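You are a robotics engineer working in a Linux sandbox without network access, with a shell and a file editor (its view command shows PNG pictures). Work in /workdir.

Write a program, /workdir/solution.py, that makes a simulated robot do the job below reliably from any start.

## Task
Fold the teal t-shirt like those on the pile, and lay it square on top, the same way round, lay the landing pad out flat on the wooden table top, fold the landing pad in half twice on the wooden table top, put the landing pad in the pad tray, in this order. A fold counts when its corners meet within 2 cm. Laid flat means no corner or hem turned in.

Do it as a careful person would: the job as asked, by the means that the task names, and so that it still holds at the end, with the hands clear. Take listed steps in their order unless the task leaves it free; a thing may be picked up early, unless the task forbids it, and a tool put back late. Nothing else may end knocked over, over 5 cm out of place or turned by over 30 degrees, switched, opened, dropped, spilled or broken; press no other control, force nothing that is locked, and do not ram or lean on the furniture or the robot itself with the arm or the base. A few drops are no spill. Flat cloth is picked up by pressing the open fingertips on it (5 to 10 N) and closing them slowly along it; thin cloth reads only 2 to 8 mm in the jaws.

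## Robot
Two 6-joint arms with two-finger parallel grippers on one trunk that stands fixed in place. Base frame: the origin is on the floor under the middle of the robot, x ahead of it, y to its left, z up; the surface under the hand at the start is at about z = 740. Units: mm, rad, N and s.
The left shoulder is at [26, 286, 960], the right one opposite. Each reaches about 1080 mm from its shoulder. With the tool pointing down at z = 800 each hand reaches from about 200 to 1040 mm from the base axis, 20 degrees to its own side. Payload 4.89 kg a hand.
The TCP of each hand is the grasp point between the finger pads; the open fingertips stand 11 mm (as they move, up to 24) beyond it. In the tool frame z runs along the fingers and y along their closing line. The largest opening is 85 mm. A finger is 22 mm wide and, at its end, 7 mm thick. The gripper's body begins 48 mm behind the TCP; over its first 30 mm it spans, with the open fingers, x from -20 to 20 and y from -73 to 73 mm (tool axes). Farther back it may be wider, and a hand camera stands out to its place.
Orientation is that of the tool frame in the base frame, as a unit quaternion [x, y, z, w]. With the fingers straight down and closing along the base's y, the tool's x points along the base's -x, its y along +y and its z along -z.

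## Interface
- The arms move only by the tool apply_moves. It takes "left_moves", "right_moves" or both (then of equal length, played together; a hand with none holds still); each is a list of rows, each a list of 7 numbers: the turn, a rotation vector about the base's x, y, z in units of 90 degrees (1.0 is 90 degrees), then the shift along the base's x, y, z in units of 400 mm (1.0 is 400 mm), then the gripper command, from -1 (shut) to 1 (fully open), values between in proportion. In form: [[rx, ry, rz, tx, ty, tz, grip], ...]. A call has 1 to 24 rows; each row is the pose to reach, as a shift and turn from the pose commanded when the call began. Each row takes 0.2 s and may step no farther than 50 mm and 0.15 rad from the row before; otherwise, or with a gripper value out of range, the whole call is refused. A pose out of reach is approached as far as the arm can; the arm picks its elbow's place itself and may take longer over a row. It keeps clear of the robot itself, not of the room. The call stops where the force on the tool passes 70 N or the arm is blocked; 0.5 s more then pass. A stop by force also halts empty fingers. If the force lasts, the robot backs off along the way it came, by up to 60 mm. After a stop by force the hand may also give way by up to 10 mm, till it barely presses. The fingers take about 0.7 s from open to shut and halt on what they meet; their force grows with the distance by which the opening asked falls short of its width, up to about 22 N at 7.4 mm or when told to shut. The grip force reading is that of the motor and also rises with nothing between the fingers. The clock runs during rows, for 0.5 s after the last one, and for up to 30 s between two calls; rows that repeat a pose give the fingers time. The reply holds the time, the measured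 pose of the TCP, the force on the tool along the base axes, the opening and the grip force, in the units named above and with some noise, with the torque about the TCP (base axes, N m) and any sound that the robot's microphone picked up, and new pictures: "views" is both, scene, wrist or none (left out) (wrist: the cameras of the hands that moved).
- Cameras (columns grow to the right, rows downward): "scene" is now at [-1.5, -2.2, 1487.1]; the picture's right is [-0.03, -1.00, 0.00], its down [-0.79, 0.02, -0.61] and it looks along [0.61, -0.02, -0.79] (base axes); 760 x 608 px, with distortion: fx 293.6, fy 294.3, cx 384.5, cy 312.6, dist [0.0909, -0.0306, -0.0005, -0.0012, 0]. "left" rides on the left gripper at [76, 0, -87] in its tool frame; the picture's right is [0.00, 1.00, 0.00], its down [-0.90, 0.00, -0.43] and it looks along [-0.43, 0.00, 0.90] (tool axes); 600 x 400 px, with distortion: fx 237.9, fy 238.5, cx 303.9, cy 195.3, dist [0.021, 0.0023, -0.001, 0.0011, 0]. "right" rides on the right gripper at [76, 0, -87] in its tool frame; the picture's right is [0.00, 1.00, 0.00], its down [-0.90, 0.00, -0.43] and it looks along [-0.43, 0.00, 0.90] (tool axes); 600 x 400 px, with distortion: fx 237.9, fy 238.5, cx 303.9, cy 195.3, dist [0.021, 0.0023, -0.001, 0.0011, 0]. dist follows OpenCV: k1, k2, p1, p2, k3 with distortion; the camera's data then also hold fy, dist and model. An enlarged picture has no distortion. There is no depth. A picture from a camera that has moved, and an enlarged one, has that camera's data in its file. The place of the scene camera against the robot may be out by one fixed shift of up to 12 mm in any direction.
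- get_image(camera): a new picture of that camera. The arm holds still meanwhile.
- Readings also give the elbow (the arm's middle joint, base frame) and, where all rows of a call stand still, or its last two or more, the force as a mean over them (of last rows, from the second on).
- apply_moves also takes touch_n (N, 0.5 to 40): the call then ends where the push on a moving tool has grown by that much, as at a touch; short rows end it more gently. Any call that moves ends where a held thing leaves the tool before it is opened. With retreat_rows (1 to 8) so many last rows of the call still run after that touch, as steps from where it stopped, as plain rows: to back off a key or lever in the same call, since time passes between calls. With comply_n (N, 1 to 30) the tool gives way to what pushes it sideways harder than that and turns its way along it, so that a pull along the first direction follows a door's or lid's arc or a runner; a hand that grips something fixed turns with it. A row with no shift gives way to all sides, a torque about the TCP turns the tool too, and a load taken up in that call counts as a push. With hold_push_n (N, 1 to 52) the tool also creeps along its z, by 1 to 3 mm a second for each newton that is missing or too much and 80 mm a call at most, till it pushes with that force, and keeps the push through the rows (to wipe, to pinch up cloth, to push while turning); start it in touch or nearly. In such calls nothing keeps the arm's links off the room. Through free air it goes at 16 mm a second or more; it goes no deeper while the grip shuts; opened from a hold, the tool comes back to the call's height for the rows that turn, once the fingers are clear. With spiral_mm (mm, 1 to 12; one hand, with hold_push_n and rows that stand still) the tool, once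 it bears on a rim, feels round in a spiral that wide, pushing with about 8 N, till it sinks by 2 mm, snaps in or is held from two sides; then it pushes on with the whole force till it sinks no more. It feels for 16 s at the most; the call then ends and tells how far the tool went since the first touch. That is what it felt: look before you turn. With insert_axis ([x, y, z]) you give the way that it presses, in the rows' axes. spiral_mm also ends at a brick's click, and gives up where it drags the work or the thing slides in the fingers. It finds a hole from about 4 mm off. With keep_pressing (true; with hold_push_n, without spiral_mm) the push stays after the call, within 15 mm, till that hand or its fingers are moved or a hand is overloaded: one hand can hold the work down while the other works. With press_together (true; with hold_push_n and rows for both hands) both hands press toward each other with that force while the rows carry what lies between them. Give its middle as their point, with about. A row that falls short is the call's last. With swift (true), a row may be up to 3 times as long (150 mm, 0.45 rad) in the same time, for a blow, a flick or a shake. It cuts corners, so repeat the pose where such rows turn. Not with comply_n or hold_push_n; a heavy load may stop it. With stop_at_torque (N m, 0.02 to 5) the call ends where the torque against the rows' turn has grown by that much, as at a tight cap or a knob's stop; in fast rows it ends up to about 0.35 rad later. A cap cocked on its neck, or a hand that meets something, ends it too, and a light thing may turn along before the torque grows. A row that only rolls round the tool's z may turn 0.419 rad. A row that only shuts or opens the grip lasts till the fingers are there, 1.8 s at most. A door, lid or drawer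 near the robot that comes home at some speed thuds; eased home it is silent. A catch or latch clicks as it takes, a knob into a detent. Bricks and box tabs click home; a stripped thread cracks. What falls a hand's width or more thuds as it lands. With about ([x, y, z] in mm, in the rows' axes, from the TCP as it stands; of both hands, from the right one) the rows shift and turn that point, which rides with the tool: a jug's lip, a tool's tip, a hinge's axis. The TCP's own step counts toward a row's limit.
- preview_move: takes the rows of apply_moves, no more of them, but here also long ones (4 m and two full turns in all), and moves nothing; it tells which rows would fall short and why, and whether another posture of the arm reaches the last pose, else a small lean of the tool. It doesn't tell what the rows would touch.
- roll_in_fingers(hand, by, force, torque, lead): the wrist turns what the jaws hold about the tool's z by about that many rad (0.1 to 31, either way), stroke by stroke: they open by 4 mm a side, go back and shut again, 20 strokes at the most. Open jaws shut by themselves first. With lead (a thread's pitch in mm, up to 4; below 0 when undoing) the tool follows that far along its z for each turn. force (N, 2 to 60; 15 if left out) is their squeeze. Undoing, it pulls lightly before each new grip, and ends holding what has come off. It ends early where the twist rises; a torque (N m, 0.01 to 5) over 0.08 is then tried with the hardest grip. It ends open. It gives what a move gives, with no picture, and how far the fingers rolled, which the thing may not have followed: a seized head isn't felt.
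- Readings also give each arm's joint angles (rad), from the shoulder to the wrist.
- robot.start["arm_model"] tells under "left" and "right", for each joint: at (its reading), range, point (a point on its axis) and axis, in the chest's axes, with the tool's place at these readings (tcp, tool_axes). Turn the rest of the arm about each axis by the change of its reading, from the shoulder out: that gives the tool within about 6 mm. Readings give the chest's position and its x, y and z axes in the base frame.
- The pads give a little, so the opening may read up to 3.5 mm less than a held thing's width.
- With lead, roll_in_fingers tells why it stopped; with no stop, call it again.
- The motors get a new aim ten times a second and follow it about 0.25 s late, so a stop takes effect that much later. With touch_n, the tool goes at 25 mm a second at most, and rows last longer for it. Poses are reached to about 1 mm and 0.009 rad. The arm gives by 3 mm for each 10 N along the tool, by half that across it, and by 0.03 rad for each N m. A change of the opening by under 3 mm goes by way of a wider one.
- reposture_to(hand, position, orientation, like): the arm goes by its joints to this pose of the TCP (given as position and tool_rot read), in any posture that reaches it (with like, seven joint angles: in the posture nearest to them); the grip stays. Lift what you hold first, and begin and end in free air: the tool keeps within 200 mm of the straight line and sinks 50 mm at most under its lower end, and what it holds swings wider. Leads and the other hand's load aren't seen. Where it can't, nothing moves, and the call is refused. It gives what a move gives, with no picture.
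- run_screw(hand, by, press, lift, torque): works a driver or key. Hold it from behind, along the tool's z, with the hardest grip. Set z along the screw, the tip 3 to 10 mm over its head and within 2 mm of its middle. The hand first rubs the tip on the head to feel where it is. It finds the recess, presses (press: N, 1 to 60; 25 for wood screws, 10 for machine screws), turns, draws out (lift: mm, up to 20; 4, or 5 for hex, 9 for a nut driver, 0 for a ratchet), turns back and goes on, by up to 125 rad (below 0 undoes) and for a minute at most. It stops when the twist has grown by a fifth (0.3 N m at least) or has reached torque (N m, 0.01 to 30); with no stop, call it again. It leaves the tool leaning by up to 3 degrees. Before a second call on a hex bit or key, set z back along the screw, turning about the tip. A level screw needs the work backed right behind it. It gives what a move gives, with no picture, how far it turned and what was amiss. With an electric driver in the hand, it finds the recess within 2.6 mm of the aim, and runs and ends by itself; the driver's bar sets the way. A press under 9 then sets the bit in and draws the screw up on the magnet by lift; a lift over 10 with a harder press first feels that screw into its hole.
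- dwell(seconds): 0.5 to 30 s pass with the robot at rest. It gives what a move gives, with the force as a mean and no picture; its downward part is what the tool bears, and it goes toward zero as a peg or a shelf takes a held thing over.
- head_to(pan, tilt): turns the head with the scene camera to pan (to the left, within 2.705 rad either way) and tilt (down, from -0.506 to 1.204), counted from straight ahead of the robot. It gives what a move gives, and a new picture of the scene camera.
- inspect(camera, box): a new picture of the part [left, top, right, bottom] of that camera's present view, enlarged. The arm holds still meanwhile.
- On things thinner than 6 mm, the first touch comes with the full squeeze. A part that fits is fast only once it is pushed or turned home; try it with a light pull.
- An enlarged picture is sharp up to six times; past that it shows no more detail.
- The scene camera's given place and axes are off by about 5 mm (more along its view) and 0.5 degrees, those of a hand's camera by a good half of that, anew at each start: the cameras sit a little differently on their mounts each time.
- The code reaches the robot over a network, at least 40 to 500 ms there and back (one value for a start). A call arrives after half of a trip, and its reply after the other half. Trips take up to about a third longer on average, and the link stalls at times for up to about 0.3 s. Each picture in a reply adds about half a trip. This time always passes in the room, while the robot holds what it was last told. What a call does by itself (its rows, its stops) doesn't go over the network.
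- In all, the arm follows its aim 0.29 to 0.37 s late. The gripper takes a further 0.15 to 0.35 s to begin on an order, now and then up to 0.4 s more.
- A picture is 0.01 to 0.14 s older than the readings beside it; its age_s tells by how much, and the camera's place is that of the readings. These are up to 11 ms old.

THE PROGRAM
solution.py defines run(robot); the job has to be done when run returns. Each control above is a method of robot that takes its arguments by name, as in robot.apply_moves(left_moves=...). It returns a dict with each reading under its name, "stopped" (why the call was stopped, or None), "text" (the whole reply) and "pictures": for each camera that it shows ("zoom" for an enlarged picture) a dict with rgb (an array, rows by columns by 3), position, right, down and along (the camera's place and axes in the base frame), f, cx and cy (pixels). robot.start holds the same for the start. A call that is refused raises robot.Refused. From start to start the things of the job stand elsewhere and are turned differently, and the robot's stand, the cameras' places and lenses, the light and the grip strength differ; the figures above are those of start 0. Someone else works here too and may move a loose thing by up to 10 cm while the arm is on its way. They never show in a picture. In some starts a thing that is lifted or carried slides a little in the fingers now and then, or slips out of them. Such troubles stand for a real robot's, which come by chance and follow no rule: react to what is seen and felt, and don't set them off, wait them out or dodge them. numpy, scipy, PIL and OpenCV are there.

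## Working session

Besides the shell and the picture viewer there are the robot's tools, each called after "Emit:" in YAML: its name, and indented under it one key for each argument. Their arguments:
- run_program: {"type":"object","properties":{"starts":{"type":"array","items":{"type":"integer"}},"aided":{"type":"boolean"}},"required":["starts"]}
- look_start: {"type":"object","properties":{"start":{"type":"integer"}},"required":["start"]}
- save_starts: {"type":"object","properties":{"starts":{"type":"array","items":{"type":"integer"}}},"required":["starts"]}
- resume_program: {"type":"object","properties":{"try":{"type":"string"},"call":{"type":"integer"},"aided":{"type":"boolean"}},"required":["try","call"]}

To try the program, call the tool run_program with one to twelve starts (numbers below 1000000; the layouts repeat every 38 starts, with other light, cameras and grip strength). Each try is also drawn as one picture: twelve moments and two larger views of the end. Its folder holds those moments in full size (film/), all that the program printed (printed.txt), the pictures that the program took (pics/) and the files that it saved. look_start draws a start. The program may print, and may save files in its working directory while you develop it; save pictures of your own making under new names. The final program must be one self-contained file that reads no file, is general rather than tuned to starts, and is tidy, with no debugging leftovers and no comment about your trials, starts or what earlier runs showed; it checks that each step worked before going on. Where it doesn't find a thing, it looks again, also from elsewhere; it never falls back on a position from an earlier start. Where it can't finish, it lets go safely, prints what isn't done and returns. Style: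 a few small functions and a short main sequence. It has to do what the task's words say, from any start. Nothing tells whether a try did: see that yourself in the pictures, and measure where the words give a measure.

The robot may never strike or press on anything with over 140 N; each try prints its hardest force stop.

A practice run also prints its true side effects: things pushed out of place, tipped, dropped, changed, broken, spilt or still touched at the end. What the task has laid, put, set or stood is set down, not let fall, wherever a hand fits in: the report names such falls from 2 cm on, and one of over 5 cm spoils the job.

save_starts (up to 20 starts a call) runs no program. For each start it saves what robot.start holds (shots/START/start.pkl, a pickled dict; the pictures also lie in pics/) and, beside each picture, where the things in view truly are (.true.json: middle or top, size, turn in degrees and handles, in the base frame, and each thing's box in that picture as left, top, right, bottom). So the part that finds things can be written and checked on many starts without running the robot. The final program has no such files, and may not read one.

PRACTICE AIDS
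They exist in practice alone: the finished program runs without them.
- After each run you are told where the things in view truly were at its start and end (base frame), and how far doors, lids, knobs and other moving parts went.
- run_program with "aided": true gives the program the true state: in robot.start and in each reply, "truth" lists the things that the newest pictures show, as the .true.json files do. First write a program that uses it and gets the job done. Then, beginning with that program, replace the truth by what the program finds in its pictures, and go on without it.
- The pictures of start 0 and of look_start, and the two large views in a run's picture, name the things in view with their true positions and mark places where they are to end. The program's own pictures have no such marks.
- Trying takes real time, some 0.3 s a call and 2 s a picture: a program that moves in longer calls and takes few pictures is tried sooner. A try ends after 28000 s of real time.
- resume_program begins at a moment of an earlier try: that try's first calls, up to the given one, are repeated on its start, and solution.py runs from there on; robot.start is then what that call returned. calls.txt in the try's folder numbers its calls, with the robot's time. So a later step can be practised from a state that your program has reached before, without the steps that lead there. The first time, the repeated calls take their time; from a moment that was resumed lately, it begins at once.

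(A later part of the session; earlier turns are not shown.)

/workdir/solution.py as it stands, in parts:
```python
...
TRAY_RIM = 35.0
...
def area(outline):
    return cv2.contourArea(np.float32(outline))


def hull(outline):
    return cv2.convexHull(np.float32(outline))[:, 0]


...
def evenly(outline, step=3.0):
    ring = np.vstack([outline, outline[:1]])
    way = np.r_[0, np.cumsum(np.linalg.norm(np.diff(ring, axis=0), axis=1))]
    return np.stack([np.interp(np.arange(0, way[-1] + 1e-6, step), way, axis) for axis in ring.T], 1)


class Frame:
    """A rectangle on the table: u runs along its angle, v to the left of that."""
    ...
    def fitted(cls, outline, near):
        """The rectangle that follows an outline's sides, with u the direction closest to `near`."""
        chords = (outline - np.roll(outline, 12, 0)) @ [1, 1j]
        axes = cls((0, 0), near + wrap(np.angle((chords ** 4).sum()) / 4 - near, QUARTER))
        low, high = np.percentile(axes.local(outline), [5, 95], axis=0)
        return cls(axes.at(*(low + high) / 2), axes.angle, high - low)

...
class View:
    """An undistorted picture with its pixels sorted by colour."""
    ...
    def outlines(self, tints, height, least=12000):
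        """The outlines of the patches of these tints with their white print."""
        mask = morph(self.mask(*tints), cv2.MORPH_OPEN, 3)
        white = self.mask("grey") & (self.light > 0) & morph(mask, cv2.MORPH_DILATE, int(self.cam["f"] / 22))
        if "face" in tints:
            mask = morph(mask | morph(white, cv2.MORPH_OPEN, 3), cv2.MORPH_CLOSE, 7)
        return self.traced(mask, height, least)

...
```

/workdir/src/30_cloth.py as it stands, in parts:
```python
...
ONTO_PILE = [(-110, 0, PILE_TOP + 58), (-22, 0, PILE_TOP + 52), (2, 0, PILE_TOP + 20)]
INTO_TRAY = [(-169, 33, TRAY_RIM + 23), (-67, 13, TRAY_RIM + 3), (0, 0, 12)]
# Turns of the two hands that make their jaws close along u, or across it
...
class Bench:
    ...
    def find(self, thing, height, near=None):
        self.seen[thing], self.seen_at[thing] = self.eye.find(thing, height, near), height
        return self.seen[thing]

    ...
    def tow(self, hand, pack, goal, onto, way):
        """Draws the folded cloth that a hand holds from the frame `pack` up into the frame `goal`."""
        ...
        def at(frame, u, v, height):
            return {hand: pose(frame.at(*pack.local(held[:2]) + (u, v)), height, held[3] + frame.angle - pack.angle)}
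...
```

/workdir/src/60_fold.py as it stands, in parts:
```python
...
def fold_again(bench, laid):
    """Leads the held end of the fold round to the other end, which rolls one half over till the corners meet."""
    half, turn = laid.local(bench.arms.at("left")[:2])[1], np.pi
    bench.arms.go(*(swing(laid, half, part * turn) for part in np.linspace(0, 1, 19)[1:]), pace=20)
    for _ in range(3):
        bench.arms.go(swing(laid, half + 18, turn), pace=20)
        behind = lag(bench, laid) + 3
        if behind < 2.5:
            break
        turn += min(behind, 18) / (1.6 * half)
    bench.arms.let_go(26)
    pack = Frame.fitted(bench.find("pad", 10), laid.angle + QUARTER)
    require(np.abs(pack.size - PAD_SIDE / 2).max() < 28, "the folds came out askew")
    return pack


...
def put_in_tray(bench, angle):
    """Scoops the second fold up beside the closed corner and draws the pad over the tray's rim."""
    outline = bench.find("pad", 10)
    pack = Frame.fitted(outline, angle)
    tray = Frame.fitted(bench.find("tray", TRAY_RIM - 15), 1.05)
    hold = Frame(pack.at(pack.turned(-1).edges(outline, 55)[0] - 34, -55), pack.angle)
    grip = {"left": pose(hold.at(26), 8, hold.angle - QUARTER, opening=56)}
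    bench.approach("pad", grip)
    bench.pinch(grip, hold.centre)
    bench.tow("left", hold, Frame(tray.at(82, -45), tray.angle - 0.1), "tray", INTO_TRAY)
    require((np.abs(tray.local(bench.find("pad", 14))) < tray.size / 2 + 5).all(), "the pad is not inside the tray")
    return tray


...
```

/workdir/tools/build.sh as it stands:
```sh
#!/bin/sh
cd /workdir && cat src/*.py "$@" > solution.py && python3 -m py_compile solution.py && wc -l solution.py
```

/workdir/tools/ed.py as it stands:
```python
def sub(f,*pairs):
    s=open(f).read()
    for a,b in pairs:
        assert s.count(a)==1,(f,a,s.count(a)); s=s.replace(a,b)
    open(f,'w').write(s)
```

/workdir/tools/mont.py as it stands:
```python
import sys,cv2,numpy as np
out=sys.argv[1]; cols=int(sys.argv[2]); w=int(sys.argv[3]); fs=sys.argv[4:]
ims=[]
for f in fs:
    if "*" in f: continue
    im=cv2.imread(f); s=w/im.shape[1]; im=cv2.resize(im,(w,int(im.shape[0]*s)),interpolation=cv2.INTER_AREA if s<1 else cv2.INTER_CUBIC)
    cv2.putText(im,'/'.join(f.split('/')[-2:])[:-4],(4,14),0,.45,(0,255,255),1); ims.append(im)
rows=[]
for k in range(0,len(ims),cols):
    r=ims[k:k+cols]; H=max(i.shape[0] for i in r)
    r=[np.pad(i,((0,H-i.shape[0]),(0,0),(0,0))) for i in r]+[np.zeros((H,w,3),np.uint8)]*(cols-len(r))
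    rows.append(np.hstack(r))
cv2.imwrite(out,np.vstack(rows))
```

View /workdir/my/m.png

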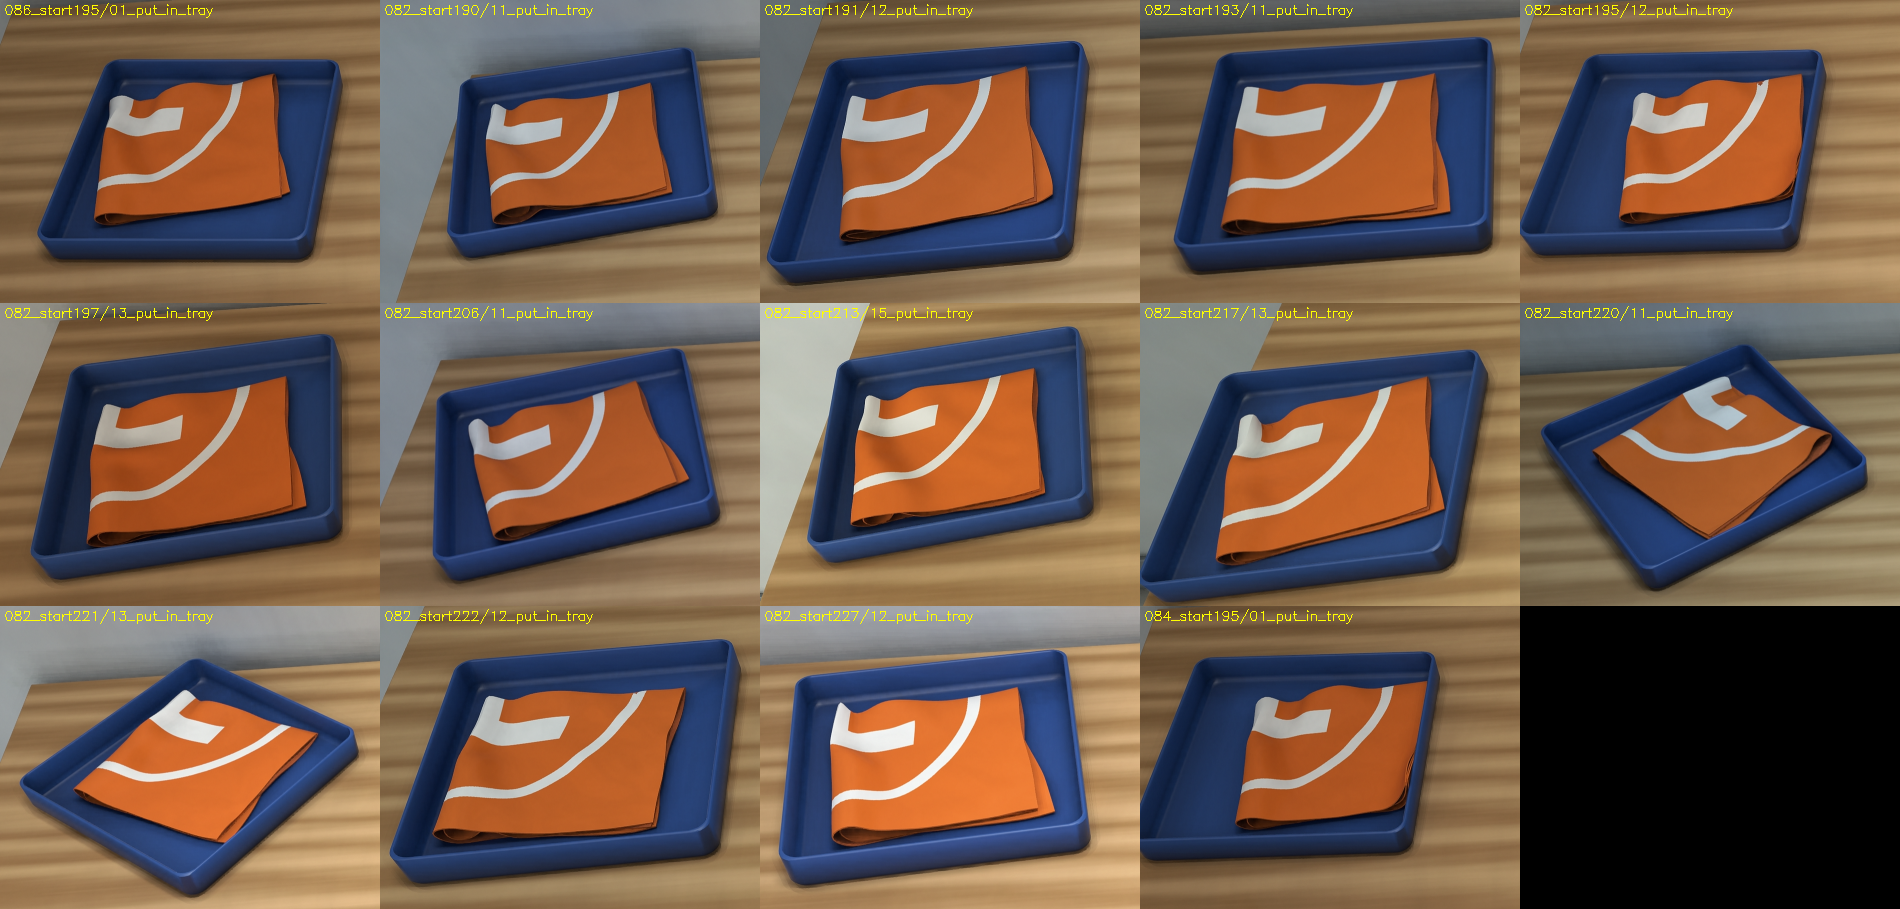

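```bash
cd /workdir; python3 - <<'EOF'
exec(open('tools/ed.py').read())
sub('src/30_cloth.py',("[(-169, 33, TRAY_RIM + 23), (-67, 13, TRAY_RIM + 3), (0, 0, 12)]","[(-169, 16, TRAY_RIM + 27), (-67, 9, TRAY_RIM + 8), (0, 0, 12)]"))
sub('src/60_fold.py',("half + 18, turn","half + 19, turn"),
('''    bench.tow("left", hold, Frame(tray.at(82, -45), tray.angle - 0.1), "tray", INTO_TRAY)
''','''    slant = np.interp(tray.angle, (0.6, 1.4), (2, 1))
    bench.tow("left", hold, Frame(tray.at(82, -45), tray.angle - 0.1), "tray", np.multiply(INTO_TRAY, (1, slant, 1)))
    tray = Frame.fitted(evenly(hull(bench.find("tray", TRAY_RIM - 15))), tray.angle)
'''))
EOF
tools/build.sh
python3 - <<'EOF'
import sys,glob,pickle,json
sys.path.insert(0,'/workdir')
from solution import *
from PIL import Image
for d in sorted(glob.glob('/workdir/runs/082_*')):
    z=sorted(glob.glob(d+'/pics/*_zoom.json'))
    out=[]
    for j in z[-5:-1]:
        c=json.load(open(j)); 
        c={k:(np.array(v) if isinstance(v,list) else v) for k,v in c.items()}
        c['rgb']=np.array(Image.open(j[:-4]+'png').convert('RGB'))
        o=View(c).outlines(['blue'],20)
        if o:
            f=Frame.fitted(evenly(hull(o[0])),1.05); out.append((f.centre.round().tolist(),round(f.angle,2),f.size.round().tolist(),int(area(o[0]))))
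        else: out.append(None)
    print(d[-3:],out[0],out[2])
EOF
```

```text
976 solution.py
190 ([909.0, 332.0], np.float64(1.72), [260.0, 286.0], 71285) ([909.0, 332.0], np.float64(1.73), [260.0, 286.0], 71286)
191 ([668.0, 373.0], np.float64(1.59), [265.0, 274.0], 70040) ([668.0, 373.0], np.float64(1.59), [266.0, 273.0], 69972)
193 ([868.0, 251.0], np.float64(1.58), [261.0, 280.0], 70450) ([868.0, 251.0], np.float64(1.58), [261.0, 280.0], 70625)
195 ([756.0, 327.0], np.float64(1.51), [264.0, 276.0], 29564) ([756.0, 327.0], np.float64(1.51), [264.0, 277.0], 29566)
197 ([775.0, 390.0], np.float64(1.68), [260.0, 278.0], 69750) ([775.0, 389.0], np.float64(1.68), [260.0, 277.0], 69734)
206 ([860.0, 395.0], np.float64(1.8), [256.0, 278.0], 68575) ([860.0, 395.0], np.float64(1.8), [255.0, 278.0], 68431)
213 ([719.0, 393.0], np.float64(1.71), [263.0, 283.0], 71734) ([719.0, 393.0], np.float64(1.71), [263.0, 283.0], 71849)
217 ([623.0, 507.0], np.float64(1.61), [269.0, 274.0], 71100) ([623.0, 507.0], np.float64(1.62), [269.0, 274.0], 71067)
220 ([845.0, 174.0], np.float64(0.54), [282.0, 261.0], 26063) ([846.0, 174.0], np.float64(0.54), [282.0, 260.0], 25977)
221 ([826.0, 356.0], np.float64(0.91), [271.0, 261.0], 67330) ([826.0, 356.0], np.float64(0.91), [271.0, 261.0], 67362)
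222 ([831.0, 440.0], np.float64(1.61), [269.0, 286.0], 73900) ([831.0, 439.0], np.float64(1.61), [269.0, 286.0], 73932)
227 ([927.0, 239.0], np.float64(1.66), [260.0, 284.0], 71087) ([928.0, 239.0], np.float64(1.66), [260.0, 284.0], 71159)
```

Emit:
run_program:
  starts: [1064,1065,1066,1068,1069,1070,1072,1073,1074,1075,1076,1077]

```text
start 1064: the program ran to its end; ended at 299 s after 160 calls; force stops 0; side effects: none; picture: runs/087_start1064/film.png
truly, at the start (base frame, mm): teal t-shirt middle [606.0, -300.0, 742.0], its own corners (two of the hem, then the upper outer ends) [[375.0, -133.0, 742.0], [375.0, -466.0, 742.0], [721.0, -552.0, 743.0], [721.0, -47.0, 743.0]], the middle of its top edge [809.0, -300.0, 742.0], 100% lying open; landing pad middle [520.0, 118.0, 741.0], its own corners [[302.0, 285.0, 731.0], [355.0, -93.0, 741.0], [729.0, -44.0, 744.0], [675.0, 334.0, 741.0]], 100% lying open; wooden table top top [705.0, -300.0, 740.0], turned -90.0 degrees; pad tray top [910.0, 336.0, 744.0], turned -171.0 degrees
truly, at the end (base frame, mm): teal t-shirt middle [541.0, -705.0, 795.0], its own corners (two of the hem, then the upper outer ends) [[644.0, -633.0, 786.0], [625.0, -750.0, 791.0], [594.0, -687.0, 787.0], [578.0, -769.0, 801.0]], the middle of its top edge [653.0, -720.0, 784.0], 28% lying open; landing pad middle [911.0, 359.0, 749.0], its own corners [[840.0, 250.0, 747.0], [837.0, 262.0, 745.0], [840.0, 256.0, 750.0], [838.0, 257.0, 748.0]], 26% lying open; wooden table top top [705.0, -300.0, 740.0], turned -90.0 degrees; pad tray top [910.0, 336.0, 744.0], turned -171.0 degrees; folded teal t-shirt middle [545.0, -705.0, 771.0], turned -89.0 degrees; folded teal t-shirt middle [555.0, -700.0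, 750.0], turned -91.0 degrees
The job is done.

start 1065: the program ran to its end; ended at 466 s after 206 calls; force stops 0; side effects: none; picture: runs/087_start1065/film.png
truly, at the start (base frame, mm): teal t-shirt middle [456.0, -250.0, 742.0], its own corners (two of the hem, then the upper outer ends) [[225.0, -83.0, 742.0], [225.0, -416.0, 742.0], [571.0, -502.0, 743.0], [571.0, 3.0, 743.0]], the middle of its top edge [659.0, -250.0, 742.0], 100% lying open; landing pad middle [353.0, 119.0, 755.0], its own corners [[246.0, 233.0, 754.0], [243.0, 23.0, 741.0], [459.0, 27.0, 741.0], [457.0, 218.0, 741.0]], 35% lying open; wooden table top top [555.0, -250.0, 740.0], turned -90.0 degrees; pad tray top [665.0, 365.0, 744.0], turned -89.0 degrees; pad tray middle [665.0, 365.0, 757.0], turned -89.0 degrees; folded teal t-shirt middle [395.0, -655.0, 771.0], turned -89.0 degrees; folded teal t-shirt middle [405.0, -650.0, 750.0], turned -91.0 degrees
truly, at the end (base frame, mm): teal t-shirt middle [387.0, -646.0, 794.0], its own corners (two of the hem, then the upper outer ends) [[499.0, -595.0, 785.0], [475.0, -695.0, 790.0], [435.0, -639.0, 793.0], [420.0, -703.0, 803.0]], the middle of its top edge [497.0, -660.0, 783.0], 27% lying open; landing pad middle [676.0, 366.0, 749.0], its own corners [[613.0, 246.0, 749.0], [613.0, 262.0, 745.0], [609.0, 265.0, 749.0], [608.0, 263.0, 748.0]], 27% lying open; wooden table top top [555.0, -250.0, 740.0], turned -90.0 degrees; pad tray top [665.0, 365.0, 744.0], turned -89.0 degrees; folded teal t-shirt middle [395.0, -655.0, 771.0], turned -89.0 degrees; folded teal t-shirt middle [405.0, -650.0, 750.0], turned -91.0 degrees; pad tray middle [665.0, 365.0, 757.0], turned -89.0 degrees
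Gave up, as the pad's corners have come apart. Not done: bring the pad's corners together in the tray.

start 1066: the program ran to its end; ended at 303 s after 162 calls; force stops 0; side effects: none; picture: runs/087_start1066/film.png
truly, at the start (base frame, mm): teal t-shirt middle [506.0, -150.0, 742.0], its own corners (two of the hem, then the upper outer ends) [[275.0, 17.0, 742.0], [275.0, -317.0, 742.0], [621.0, -402.0, 743.0], [621.0, 102.0, 743.0]], the middle of its top edge [709.0, -150.0, 742.0], 100% lying open; landing pad middle [399.0, 246.0, 740.0], its own corners [[210.0, 445.0, 731.0], [207.0, 63.0, 728.0], [581.0, 54.0, 747.0], [586.0, 435.0, 741.0]], 100% lying open; wooden table top top [605.0, -150.0, 740.0], turned -90.0 degrees; pad tray top [803.0, 288.0, 744.0], turned -163.0 degrees; pad tray middle [803.0, 288.0, 757.0], turned -163.0 degrees
truly, at the end (base frame, mm): teal t-shirt middle [440.0, -536.0, 793.0], its own corners (two of the hem, then the upper outer ends) [[538.0, -488.0, 787.0], [534.0, -565.0, 789.0], [497.0, -517.0, 787.0], [495.0, -593.0, 805.0]], the middle of its top edge [549.0, -544.0, 787.0], 27% lying open; landing pad middle [809.0, 277.0, 749.0], its own corners [[676.0, 300.0, 748.0], [689.0, 304.0, 745.0], [694.0, 309.0, 750.0], [689.0, 308.0, 748.0]], 27% lying open; wooden table top top [605.0, -150.0, 740.0], turned -90.0 degrees; pad tray top [803.0, 288.0, 744.0], turned -163.0 degrees; folded teal t-shirt middle [445.0, -559.0, 771.0], turned -88.0 degrees; folded teal t-shirt middle [455.0, -551.0, 750.0], turned -91.0 degrees
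Gave up, as the pad's corners have come apart. Not done: bring the pad's corners together in the tray.

start 1068: the program ran to its end; ended at 364 s after 164 calls; force stops 0; side effects: none; picture: runs/087_start1068/film.png
truly, at the start (base frame, mm): teal t-shirt middle [606.0, -300.0, 742.0], its own corners (two of the hem, then the upper outer ends) [[375.0, -133.0, 742.0], [375.0, -466.0, 742.0], [721.0, -552.0, 743.0], [721.0, -47.0, 742.0]], the middle of its top edge [809.0, -300.0, 742.0], 100% lying open; landing pad middle [531.0, 105.0, 741.0], its own corners [[324.0, 289.0, 741.0], [350.0, -92.0, 741.0], [727.0, -72.0, 746.0], [702.0, 308.0, 741.0]], 100% lying open; wooden table top top [705.0, -300.0, 740.0], turned -90.0 degrees; pad tray top [895.0, 173.0, 744.0], turned -64.0 degrees; pad tray middle [895.0, 173.0, 757.0], turned -64.0 degrees
truly, at the end (base frame, mm): teal t-shirt middle [541.0, -694.0, 795.0], its own corners (two of the hem, then the upper outer ends) [[641.0, -656.0, 784.0], [623.0, -724.0, 789.0], [604.0, -676.0, 787.0], [584.0, -755.0, 808.0]], the middle of its top edge [652.0, -696.0, 783.0], 27% lying open; landing pad middle [915.0, 173.0, 749.0], its own corners [[785.0, 193.0, 748.0], [796.0, 200.0, 745.0], [795.0, 199.0, 749.0], [795.0, 202.0, 748.0]], 27% lying open; wooden table top top [705.0, -300.0, 740.0], turned -90.0 degrees; pad tray top [895.0, 173.0, 744.0], turned -64.0 degrees; folded teal t-shirt middle [545.0, -705.0, 771.0], turned -89.0 degrees; folded teal t-shirt middle [555.0, -700.0, 750.0], turned -91.0 degrees
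The job is done.

start 1069: the program ran to its end; ended at 423 s after 204 calls; force stops 0; side effects: none; picture: runs/087_start1069/film.png
truly, at the start (base frame, mm): teal t-shirt middle [556.0, -250.0, 742.0], its own corners (two of the hem, then the upper outer ends) [[325.0, -83.0, 742.0], [325.0, -416.0, 742.0], [671.0, -502.0, 743.0], [671.0, 3.0, 743.0]], the middle of its top edge [759.0, -250.0, 742.0], 100% lying open; landing pad middle [453.0, 119.0, 755.0], its own corners [[346.0, 233.0, 754.0], [343.0, 23.0, 741.0], [559.0, 27.0, 741.0], [557.0, 219.0, 741.0]], 35% lying open; wooden table top top [655.0, -250.0, 740.0], turned -90.0 degrees; pad tray top [736.0, 277.0, 744.0], turned 85.0 degrees; pad tray middle [736.0, 277.0, 757.0], turned 85.0 degrees
truly, at the end (base frame, mm): teal t-shirt middle [489.0, -650.0, 795.0], its own corners (two of the hem, then the upper outer ends) [[581.0, -579.0, 783.0], [577.0, -676.0, 788.0], [553.0, -625.0, 787.0], [545.0, -704.0, 806.0]], the middle of its top edge [595.0, -625.0, 783.0], 28% lying open; landing pad middle [753.0, 288.0, 749.0], its own corners [[678.0, 184.0, 748.0], [675.0, 195.0, 745.0], [670.0, 195.0, 749.0], [670.0, 195.0, 747.0]], 27% lying open; wooden table top top [655.0, -250.0, 740.0], turned -90.0 degrees; pad tray top [736.0, 277.0, 744.0], turned 85.0 degrees; folded teal t-shirt middle [495.0, -655.0, 771.0], turned -89.0 degrees; folded teal t-shirt middle [505.0, -650.0, 750.0], turned -91.0 degrees
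The job is done.

start 1070: the program ran to its end; ended at 357 s after 202 calls; force stops 0; side effects: none; picture: runs/087_start1070/film.png
truly, at the start (base frame, mm): teal t-shirt middle [556.0, -100.0, 742.0], its own corners (two of the hem, then the upper outer ends) [[325.0, 67.0, 742.0], [325.0, -267.0, 742.0], [671.0, -352.0, 743.0], [671.0, 152.0, 743.0]], the middle of its top edge [759.0, -100.0, 742.0], 100% lying open; landing pad middle [477.0, 309.0, 741.0], its own corners [[291.0, 514.0, 741.0], [277.0, 132.0, 741.0], [653.0, 111.0, 745.0], [668.0, 492.0, 747.0]], 100% lying open; wooden table top top [655.0, -100.0, 740.0], turned -90.0 degrees; pad tray top [810.0, 490.0, 744.0], turned 25.0 degrees
truly, at the end (base frame, mm): teal t-shirt middle [488.0, -493.0, 794.0], its own corners (two of the hem, then the upper outer ends) [[580.0, -442.0, 783.0], [564.0, -524.0, 798.0], [534.0, -509.0, 790.0], [536.0, -551.0, 803.0]], the middle of its top edge [599.0, -492.0, 783.0], 27% lying open; landing pad middle [827.0, 481.0, 749.0], its own corners [[695.0, 482.0, 749.0], [705.0, 491.0, 745.0], [703.0, 490.0, 750.0], [702.0, 489.0, 749.0]], 27% lying open; wooden table top top [655.0, -100.0, 740.0], turned -90.0 degrees; pad tray top [811.0, 490.0, 744.0], turned 25.0 degrees; folded teal t-shirt middle [495.0, -515.0, 771.0], turned -87.0 degrees; folded teal t-shirt middle [505.0, -502.0, 750.0], turned -91.0 degrees; pad tray middle [811.0, 490.0, 757.0], turned 25.0 degrees
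hang_out: the pad's corners were not free
The job is done.

start 1072: the program ran to its end; ended at 321 s after 182 calls; force stops 0; side effects: none; picture: runs/087_start1072/film.png
truly, at the start (base frame, mm): teal t-shirt middle [506.0, -250.0, 742.0], its own corners (two of the hem, then the upper outer ends) [[275.0, -83.0, 742.0], [275.0, -416.0, 742.0], [621.0, -502.0, 743.0], [621.0, 2.0, 743.0]], the middle of its top edge [709.0, -250.0, 742.0], 100% lying open; landing pad middle [379.0, 159.0, 738.0], its own corners [[212.0, 336.0, 685.0], [209.0, -44.0, 726.0], [580.0, -13.0, 748.0], [543.0, 367.0, 741.0]], 98% lying open; wooden table top top [605.0, -250.0, 740.0], turned -90.0 degrees; pad tray top [732.0, 375.0, 744.0], turned -18.0 degrees; pad tray middle [732.0, 375.0, 757.0], turned -18.0 degrees
truly, at the end (base frame, mm): teal t-shirt middle [442.0, -655.0, 795.0], its own corners (two of the hem, then the upper outer ends) [[544.0, -592.0, 786.0], [517.0, -690.0, 798.0], [488.0, -648.0, 786.0], [478.0, -714.0, 797.0]], the middle of its top edge [553.0, -665.0, 783.0], 27% lying open; landing pad middle [748.0, 388.0, 748.0], its own corners [[651.0, 301.0, 748.0], [649.0, 314.0, 745.0], [651.0, 311.0, 749.0], [649.0, 315.0, 748.0]], 26% lying open; wooden table top top [605.0, -250.0, 740.0], turned -90.0 degrees; pad tray top [732.0, 375.0, 744.0], turned -18.0 degrees; folded teal t-shirt middle [455.0, -651.0, 750.0], turned -91.0 degrees; pad tray middle [732.0, 375.0, 757.0], turned -18.0 degrees
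hang_out: the pad's corners were not free
hang_out: the pad's corners were not free
The job is done.

start 1073: the program ran to its end; ended at 376 s after 188 calls; force stops 0; side effects: none; picture: runs/087_start1073/film.png
truly, at the start (base frame, mm): teal t-shirt middle [556.0, -200.0, 742.0], its own corners (two of the hem, then the upper outer ends) [[325.0, -33.0, 742.0], [325.0, -367.0, 742.0], [671.0, -452.0, 743.0], [671.0, 52.0, 743.0]], the middle of its top edge [759.0, -200.0, 742.0], 100% lying open; landing pad middle [457.0, 218.0, 740.0], its own corners [[319.0, 458.0, 741.0], [259.0, 90.0, 690.0], [587.0, -12.0, 747.0], [684.0, 356.0, 741.0]], 100% lying open; wooden table top top [655.0, -200.0, 740.0], turned -90.0 degrees; pad tray top [830.0, 377.0, 744.0], turned 174.0 degrees; pad tray middle [830.0, 377.0, 757.0], turned 174.0 degrees
truly, at the end (base frame, mm): teal t-shirt middle [488.0, -603.0, 796.0], its own corners (two of the hem, then the upper outer ends) [[582.0, -548.0, 786.0], [571.0, -655.0, 792.0], [547.0, -623.0, 789.0], [570.0, -626.0, 794.0]], the middle of its top edge [594.0, -622.0, 784.0], 28% lying open; landing pad middle [832.0, 383.0, 749.0], its own corners [[745.0, 283.0, 747.0], [748.0, 292.0, 745.0], [747.0, 295.0, 749.0], [745.0, 296.0, 748.0]], 26% lying open; wooden table top top [655.0, -200.0, 740.0], turned -90.0 degrees; pad tray top [830.0, 377.0, 744.0], turned 174.0 degrees; folded teal t-shirt middle [495.0, -605.0, 771.0], turned -89.0 degrees; folded teal t-shirt middle [505.0, -601.0, 750.0], turned -91.0 degrees
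hang_out: the pad's corners were not free
hang_out: the pad's corners were not free
The job is done.

start 1074: the program ran to its end; ended at 330 s after 159 calls; force stops 0; side effects: none; picture: runs/087_start1074/film.png
truly, at the start (base frame, mm): teal t-shirt middle [606.0, -100.0, 742.0], its own corners (two of the hem, then the upper outer ends) [[375.0, 67.0, 742.0], [375.0, -266.0, 742.0], [721.0, -352.0, 743.0], [721.0, 153.0, 743.0]], the middle of its top edge [809.0, -100.0, 742.0], 100% lying open; landing pad middle [505.0, 331.0, 741.0], its own corners [[309.0, 525.0, 733.0], [315.0, 143.0, 738.0], [692.0, 145.0, 749.0], [686.0, 526.0, 741.0]], 100% lying open; wooden table top top [705.0, -100.0, 740.0], turned -90.0 degrees; pad tray top [856.0, 327.0, 744.0], turned -1.0 degrees; pad tray middle [856.0, 327.0, 757.0], turned -1.0 degrees; folded teal t-shirt middle [545.0, -504.0, 771.0], turned -89.0 degrees
truly, at the end (base frame, mm): teal t-shirt middle [539.0, -496.0, 794.0], its own corners (two of the hem, then the upper outer ends) [[649.0, -430.0, 782.0], [604.0, -550.0, 798.0], [582.0, -508.0, 786.0], [584.0, -556.0, 801.0]], the middle of its top edge [648.0, -507.0, 783.0], 27% lying open; landing pad middle [860.0, 333.0, 748.0], its own corners [[775.0, 228.0, 747.0], [775.0, 243.0, 745.0], [781.0, 241.0, 750.0], [778.0, 240.0, 748.0]], 27% lying open; wooden table top top [705.0, -100.0, 740.0], turned -90.0 degrees; pad tray top [856.0, 327.0, 744.0], turned -1.0 degrees; folded teal t-shirt middle [545.0, -505.0, 771.0], turned -88.0 degrees; folded teal t-shirt middle [555.0, -500.0, 750.0], turned -91.0 degrees
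The job is done.

start 1075: the program ran to its end; ended at 435 s after 244 calls; force stops 0; side effects: none; picture: runs/087_start1075/film.png
truly, at the start (base frame, mm): teal t-shirt middle [606.0, -250.0, 742.0], its own corners (two of the hem, then the upper outer ends) [[375.0, -83.0, 742.0], [375.0, -416.0, 742.0], [721.0, -502.0, 743.0], [721.0, 3.0, 743.0]], the middle of its top edge [809.0, -250.0, 742.0], 100% lying open; landing pad middle [503.0, 119.0, 755.0], its own corners [[396.0, 233.0, 754.0], [393.0, 23.0, 741.0], [609.0, 27.0, 741.0], [607.0, 219.0, 741.0]], 35% lying open; wooden table top top [705.0, -250.0, 740.0], turned -90.0 degrees; pad tray top [853.0, 333.0, 744.0], turned -20.0 degrees; folded teal t-shirt middle [545.0, -654.0, 771.0], turned -89.0 degrees; folded teal t-shirt middle [555.0, -650.0, 750.0], turned -91.0 degrees; pad tray middle [853.0, 333.0, 757.0], turned -20.0 degrees
truly, at the end (base frame, mm): teal t-shirt middle [539.0, -654.0, 795.0], its own corners (two of the hem, then the upper outer ends) [[633.0, -604.0, 783.0], [609.0, -687.0, 798.0], [587.0, -659.0, 786.0], [572.0, -716.0, 796.0]], the middle of its top edge [651.0, -662.0, 783.0], 26% lying open; landing pad middle [860.0, 336.0, 749.0], its own corners [[752.0, 254.0, 748.0], [756.0, 266.0, 745.0], [761.0, 274.0, 750.0], [757.0, 271.0, 748.0]], 27% lying open; wooden table top top [705.0, -250.0, 740.0], turned -90.0 degrees; pad tray top [853.0, 333.0, 744.0], turned -20.0 degrees; folded teal t-shirt middle [545.0, -655.0, 771.0], turned -89.0 degrees; folded teal t-shirt middle [555.0, -650.0, 750.0], turned -91.0 degrees
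Gave up, as the pad's corners have come apart. Not done: bring the pad's corners together in the tray.

start 1076: the program ran to its end; ended at 316 s after 171 calls; force stops 0; side effects: none; picture: runs/087_start1076/film.png
truly, at the start (base frame, mm): teal t-shirt middle [656.0, -200.0, 742.0], its own corners (two of the hem, then the upper outer ends) [[425.0, -33.0, 742.0], [425.0, -367.0, 742.0], [771.0, -452.0, 743.0], [771.0, 52.0, 743.0]], the middle of its top edge [859.0, -200.0, 742.0], 100% lying open; landing pad middle [559.0, 209.0, 741.0], its own corners [[356.0, 395.0, 732.0], [376.0, 14.0, 741.0], [754.0, 30.0, 752.0], [732.0, 410.0, 741.0]], 100% lying open; wooden table top top [755.0, -200.0, 740.0], turned -90.0 degrees; pad tray top [894.0, 444.0, 744.0], turned -5.0 degrees; pad tray middle [894.0, 444.0, 757.0], turned -5.0 degrees
truly, at the end (base frame, mm): teal t-shirt middle [590.0, -599.0, 795.0], its own corners (two of the hem, then the upper outer ends) [[682.0, -554.0, 791.0], [662.0, -648.0, 797.0], [621.0, -589.0, 787.0], [630.0, -660.0, 800.0]], the middle of its top edge [703.0, -597.0, 783.0], 27% lying open; landing pad middle [909.0, 458.0, 749.0], its own corners [[838.0, 347.0, 746.0], [835.0, 361.0, 745.0], [835.0, 357.0, 750.0], [836.0, 357.0, 748.0]], 27% lying open; wooden table top top [755.0, -200.0, 740.0], turned -90.0 degrees; pad tray top [896.0, 444.0, 744.0], turned -5.0 degrees; folded teal t-shirt middle [595.0, -608.0, 771.0], turned -88.0 degrees; folded teal t-shirt middle [605.0, -601.0, 750.0], turned -91.0 degrees
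hang_out: an arm was held up
The job is done.

start 1077: the program ran to its end; ended at 278 s after 159 calls; force stops 0; side effects: none; picture: runs/087_start1077/film.png
truly, at the start (base frame, mm): teal t-shirt middle [656.0, -150.0, 742.0], its own corners (two of the hem, then the upper outer ends) [[425.0, 17.0, 742.0], [425.0, -316.0, 742.0], [771.0, -402.0, 743.0], [771.0, 102.0, 743.0]], the middle of its top edge [859.0, -150.0, 742.0], 100% lying open; landing pad middle [537.0, 264.0, 739.0], its own corners [[363.0, 434.0, 687.0], [367.0, 57.0, 738.0], [742.0, 98.0, 748.0], [695.0, 477.0, 741.0]], 100% lying open; wooden table top top [755.0, -150.0, 740.0], turned -90.0 degrees; pad tray top [918.0, 357.0, 744.0], turned -106.0 degrees; folded teal t-shirt middle [595.0, -555.0, 771.0], turned -89.0 degrees; folded teal t-shirt middle [605.0, -551.0, 750.0], turned -91.0 degrees
truly, at the end (base frame, mm): teal t-shirt middle [590.0, -542.0, 794.0], its own corners (two of the hem, then the upper outer ends) [[674.0, -504.0, 783.0], [679.0, -573.0, 787.0], [663.0, -537.0, 788.0], [640.0, -609.0, 804.0]], the middle of its top edge [699.0, -543.0, 783.0], 27% lying open; landing pad middle [934.0, 357.0, 749.0], its own corners [[838.0, 266.0, 747.0], [841.0, 280.0, 745.0], [840.0, 275.0, 749.0], [839.0, 278.0, 748.0]], 27% lying open; wooden table top top [755.0, -150.0, 740.0], turned -90.0 degrees; pad tray top [918.0, 357.0, 744.0], turned -105.0 degrees; folded teal t-shirt middle [595.0, -556.0, 771.0], turned -89.0 degrees; folded teal t-shirt middle [605.0, -551.0, 750.0], turned -91.0 degrees
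The job is done.
```

```bash
cd /workdir; cp -r src old/src087; cp solution.py old/solution087.py
cat > tools/lagpics.py <<'EOF'
import sys,glob,pickle,json,re
sys.path.insert(0,'/workdir')
from solution import *
from PIL import Image
def load(j):
    c=json.load(open(j)); c={k:(np.array(v) if isinstance(v,list) else v) for k,v in c.items()}
    c['rgb']=np.array(Image.open(j[:-4]+'png').convert('RGB')); return c
if __name__=="__main__":
  for d in sorted(glob.glob('/workdir/runs/%s_*'%sys.argv[1])):
    z=sorted(glob.glob(d+'/pics/*_zoom.png'))
    print(*[z[int(k)] for k in sys.argv[2:]])
EOF
python3 tools/mont.py my/m.png 4 470 $(python3 tools/lagpics.py 087 -16); python3 tools/mont.py my/m2.png 4 470 $(python3 tools/lagpics.py 087 -12); python3 tools/mont.py my/m3.png 4 470 $(python3 tools/lagpics.py 087 -2)
```

```text
(no output)
```

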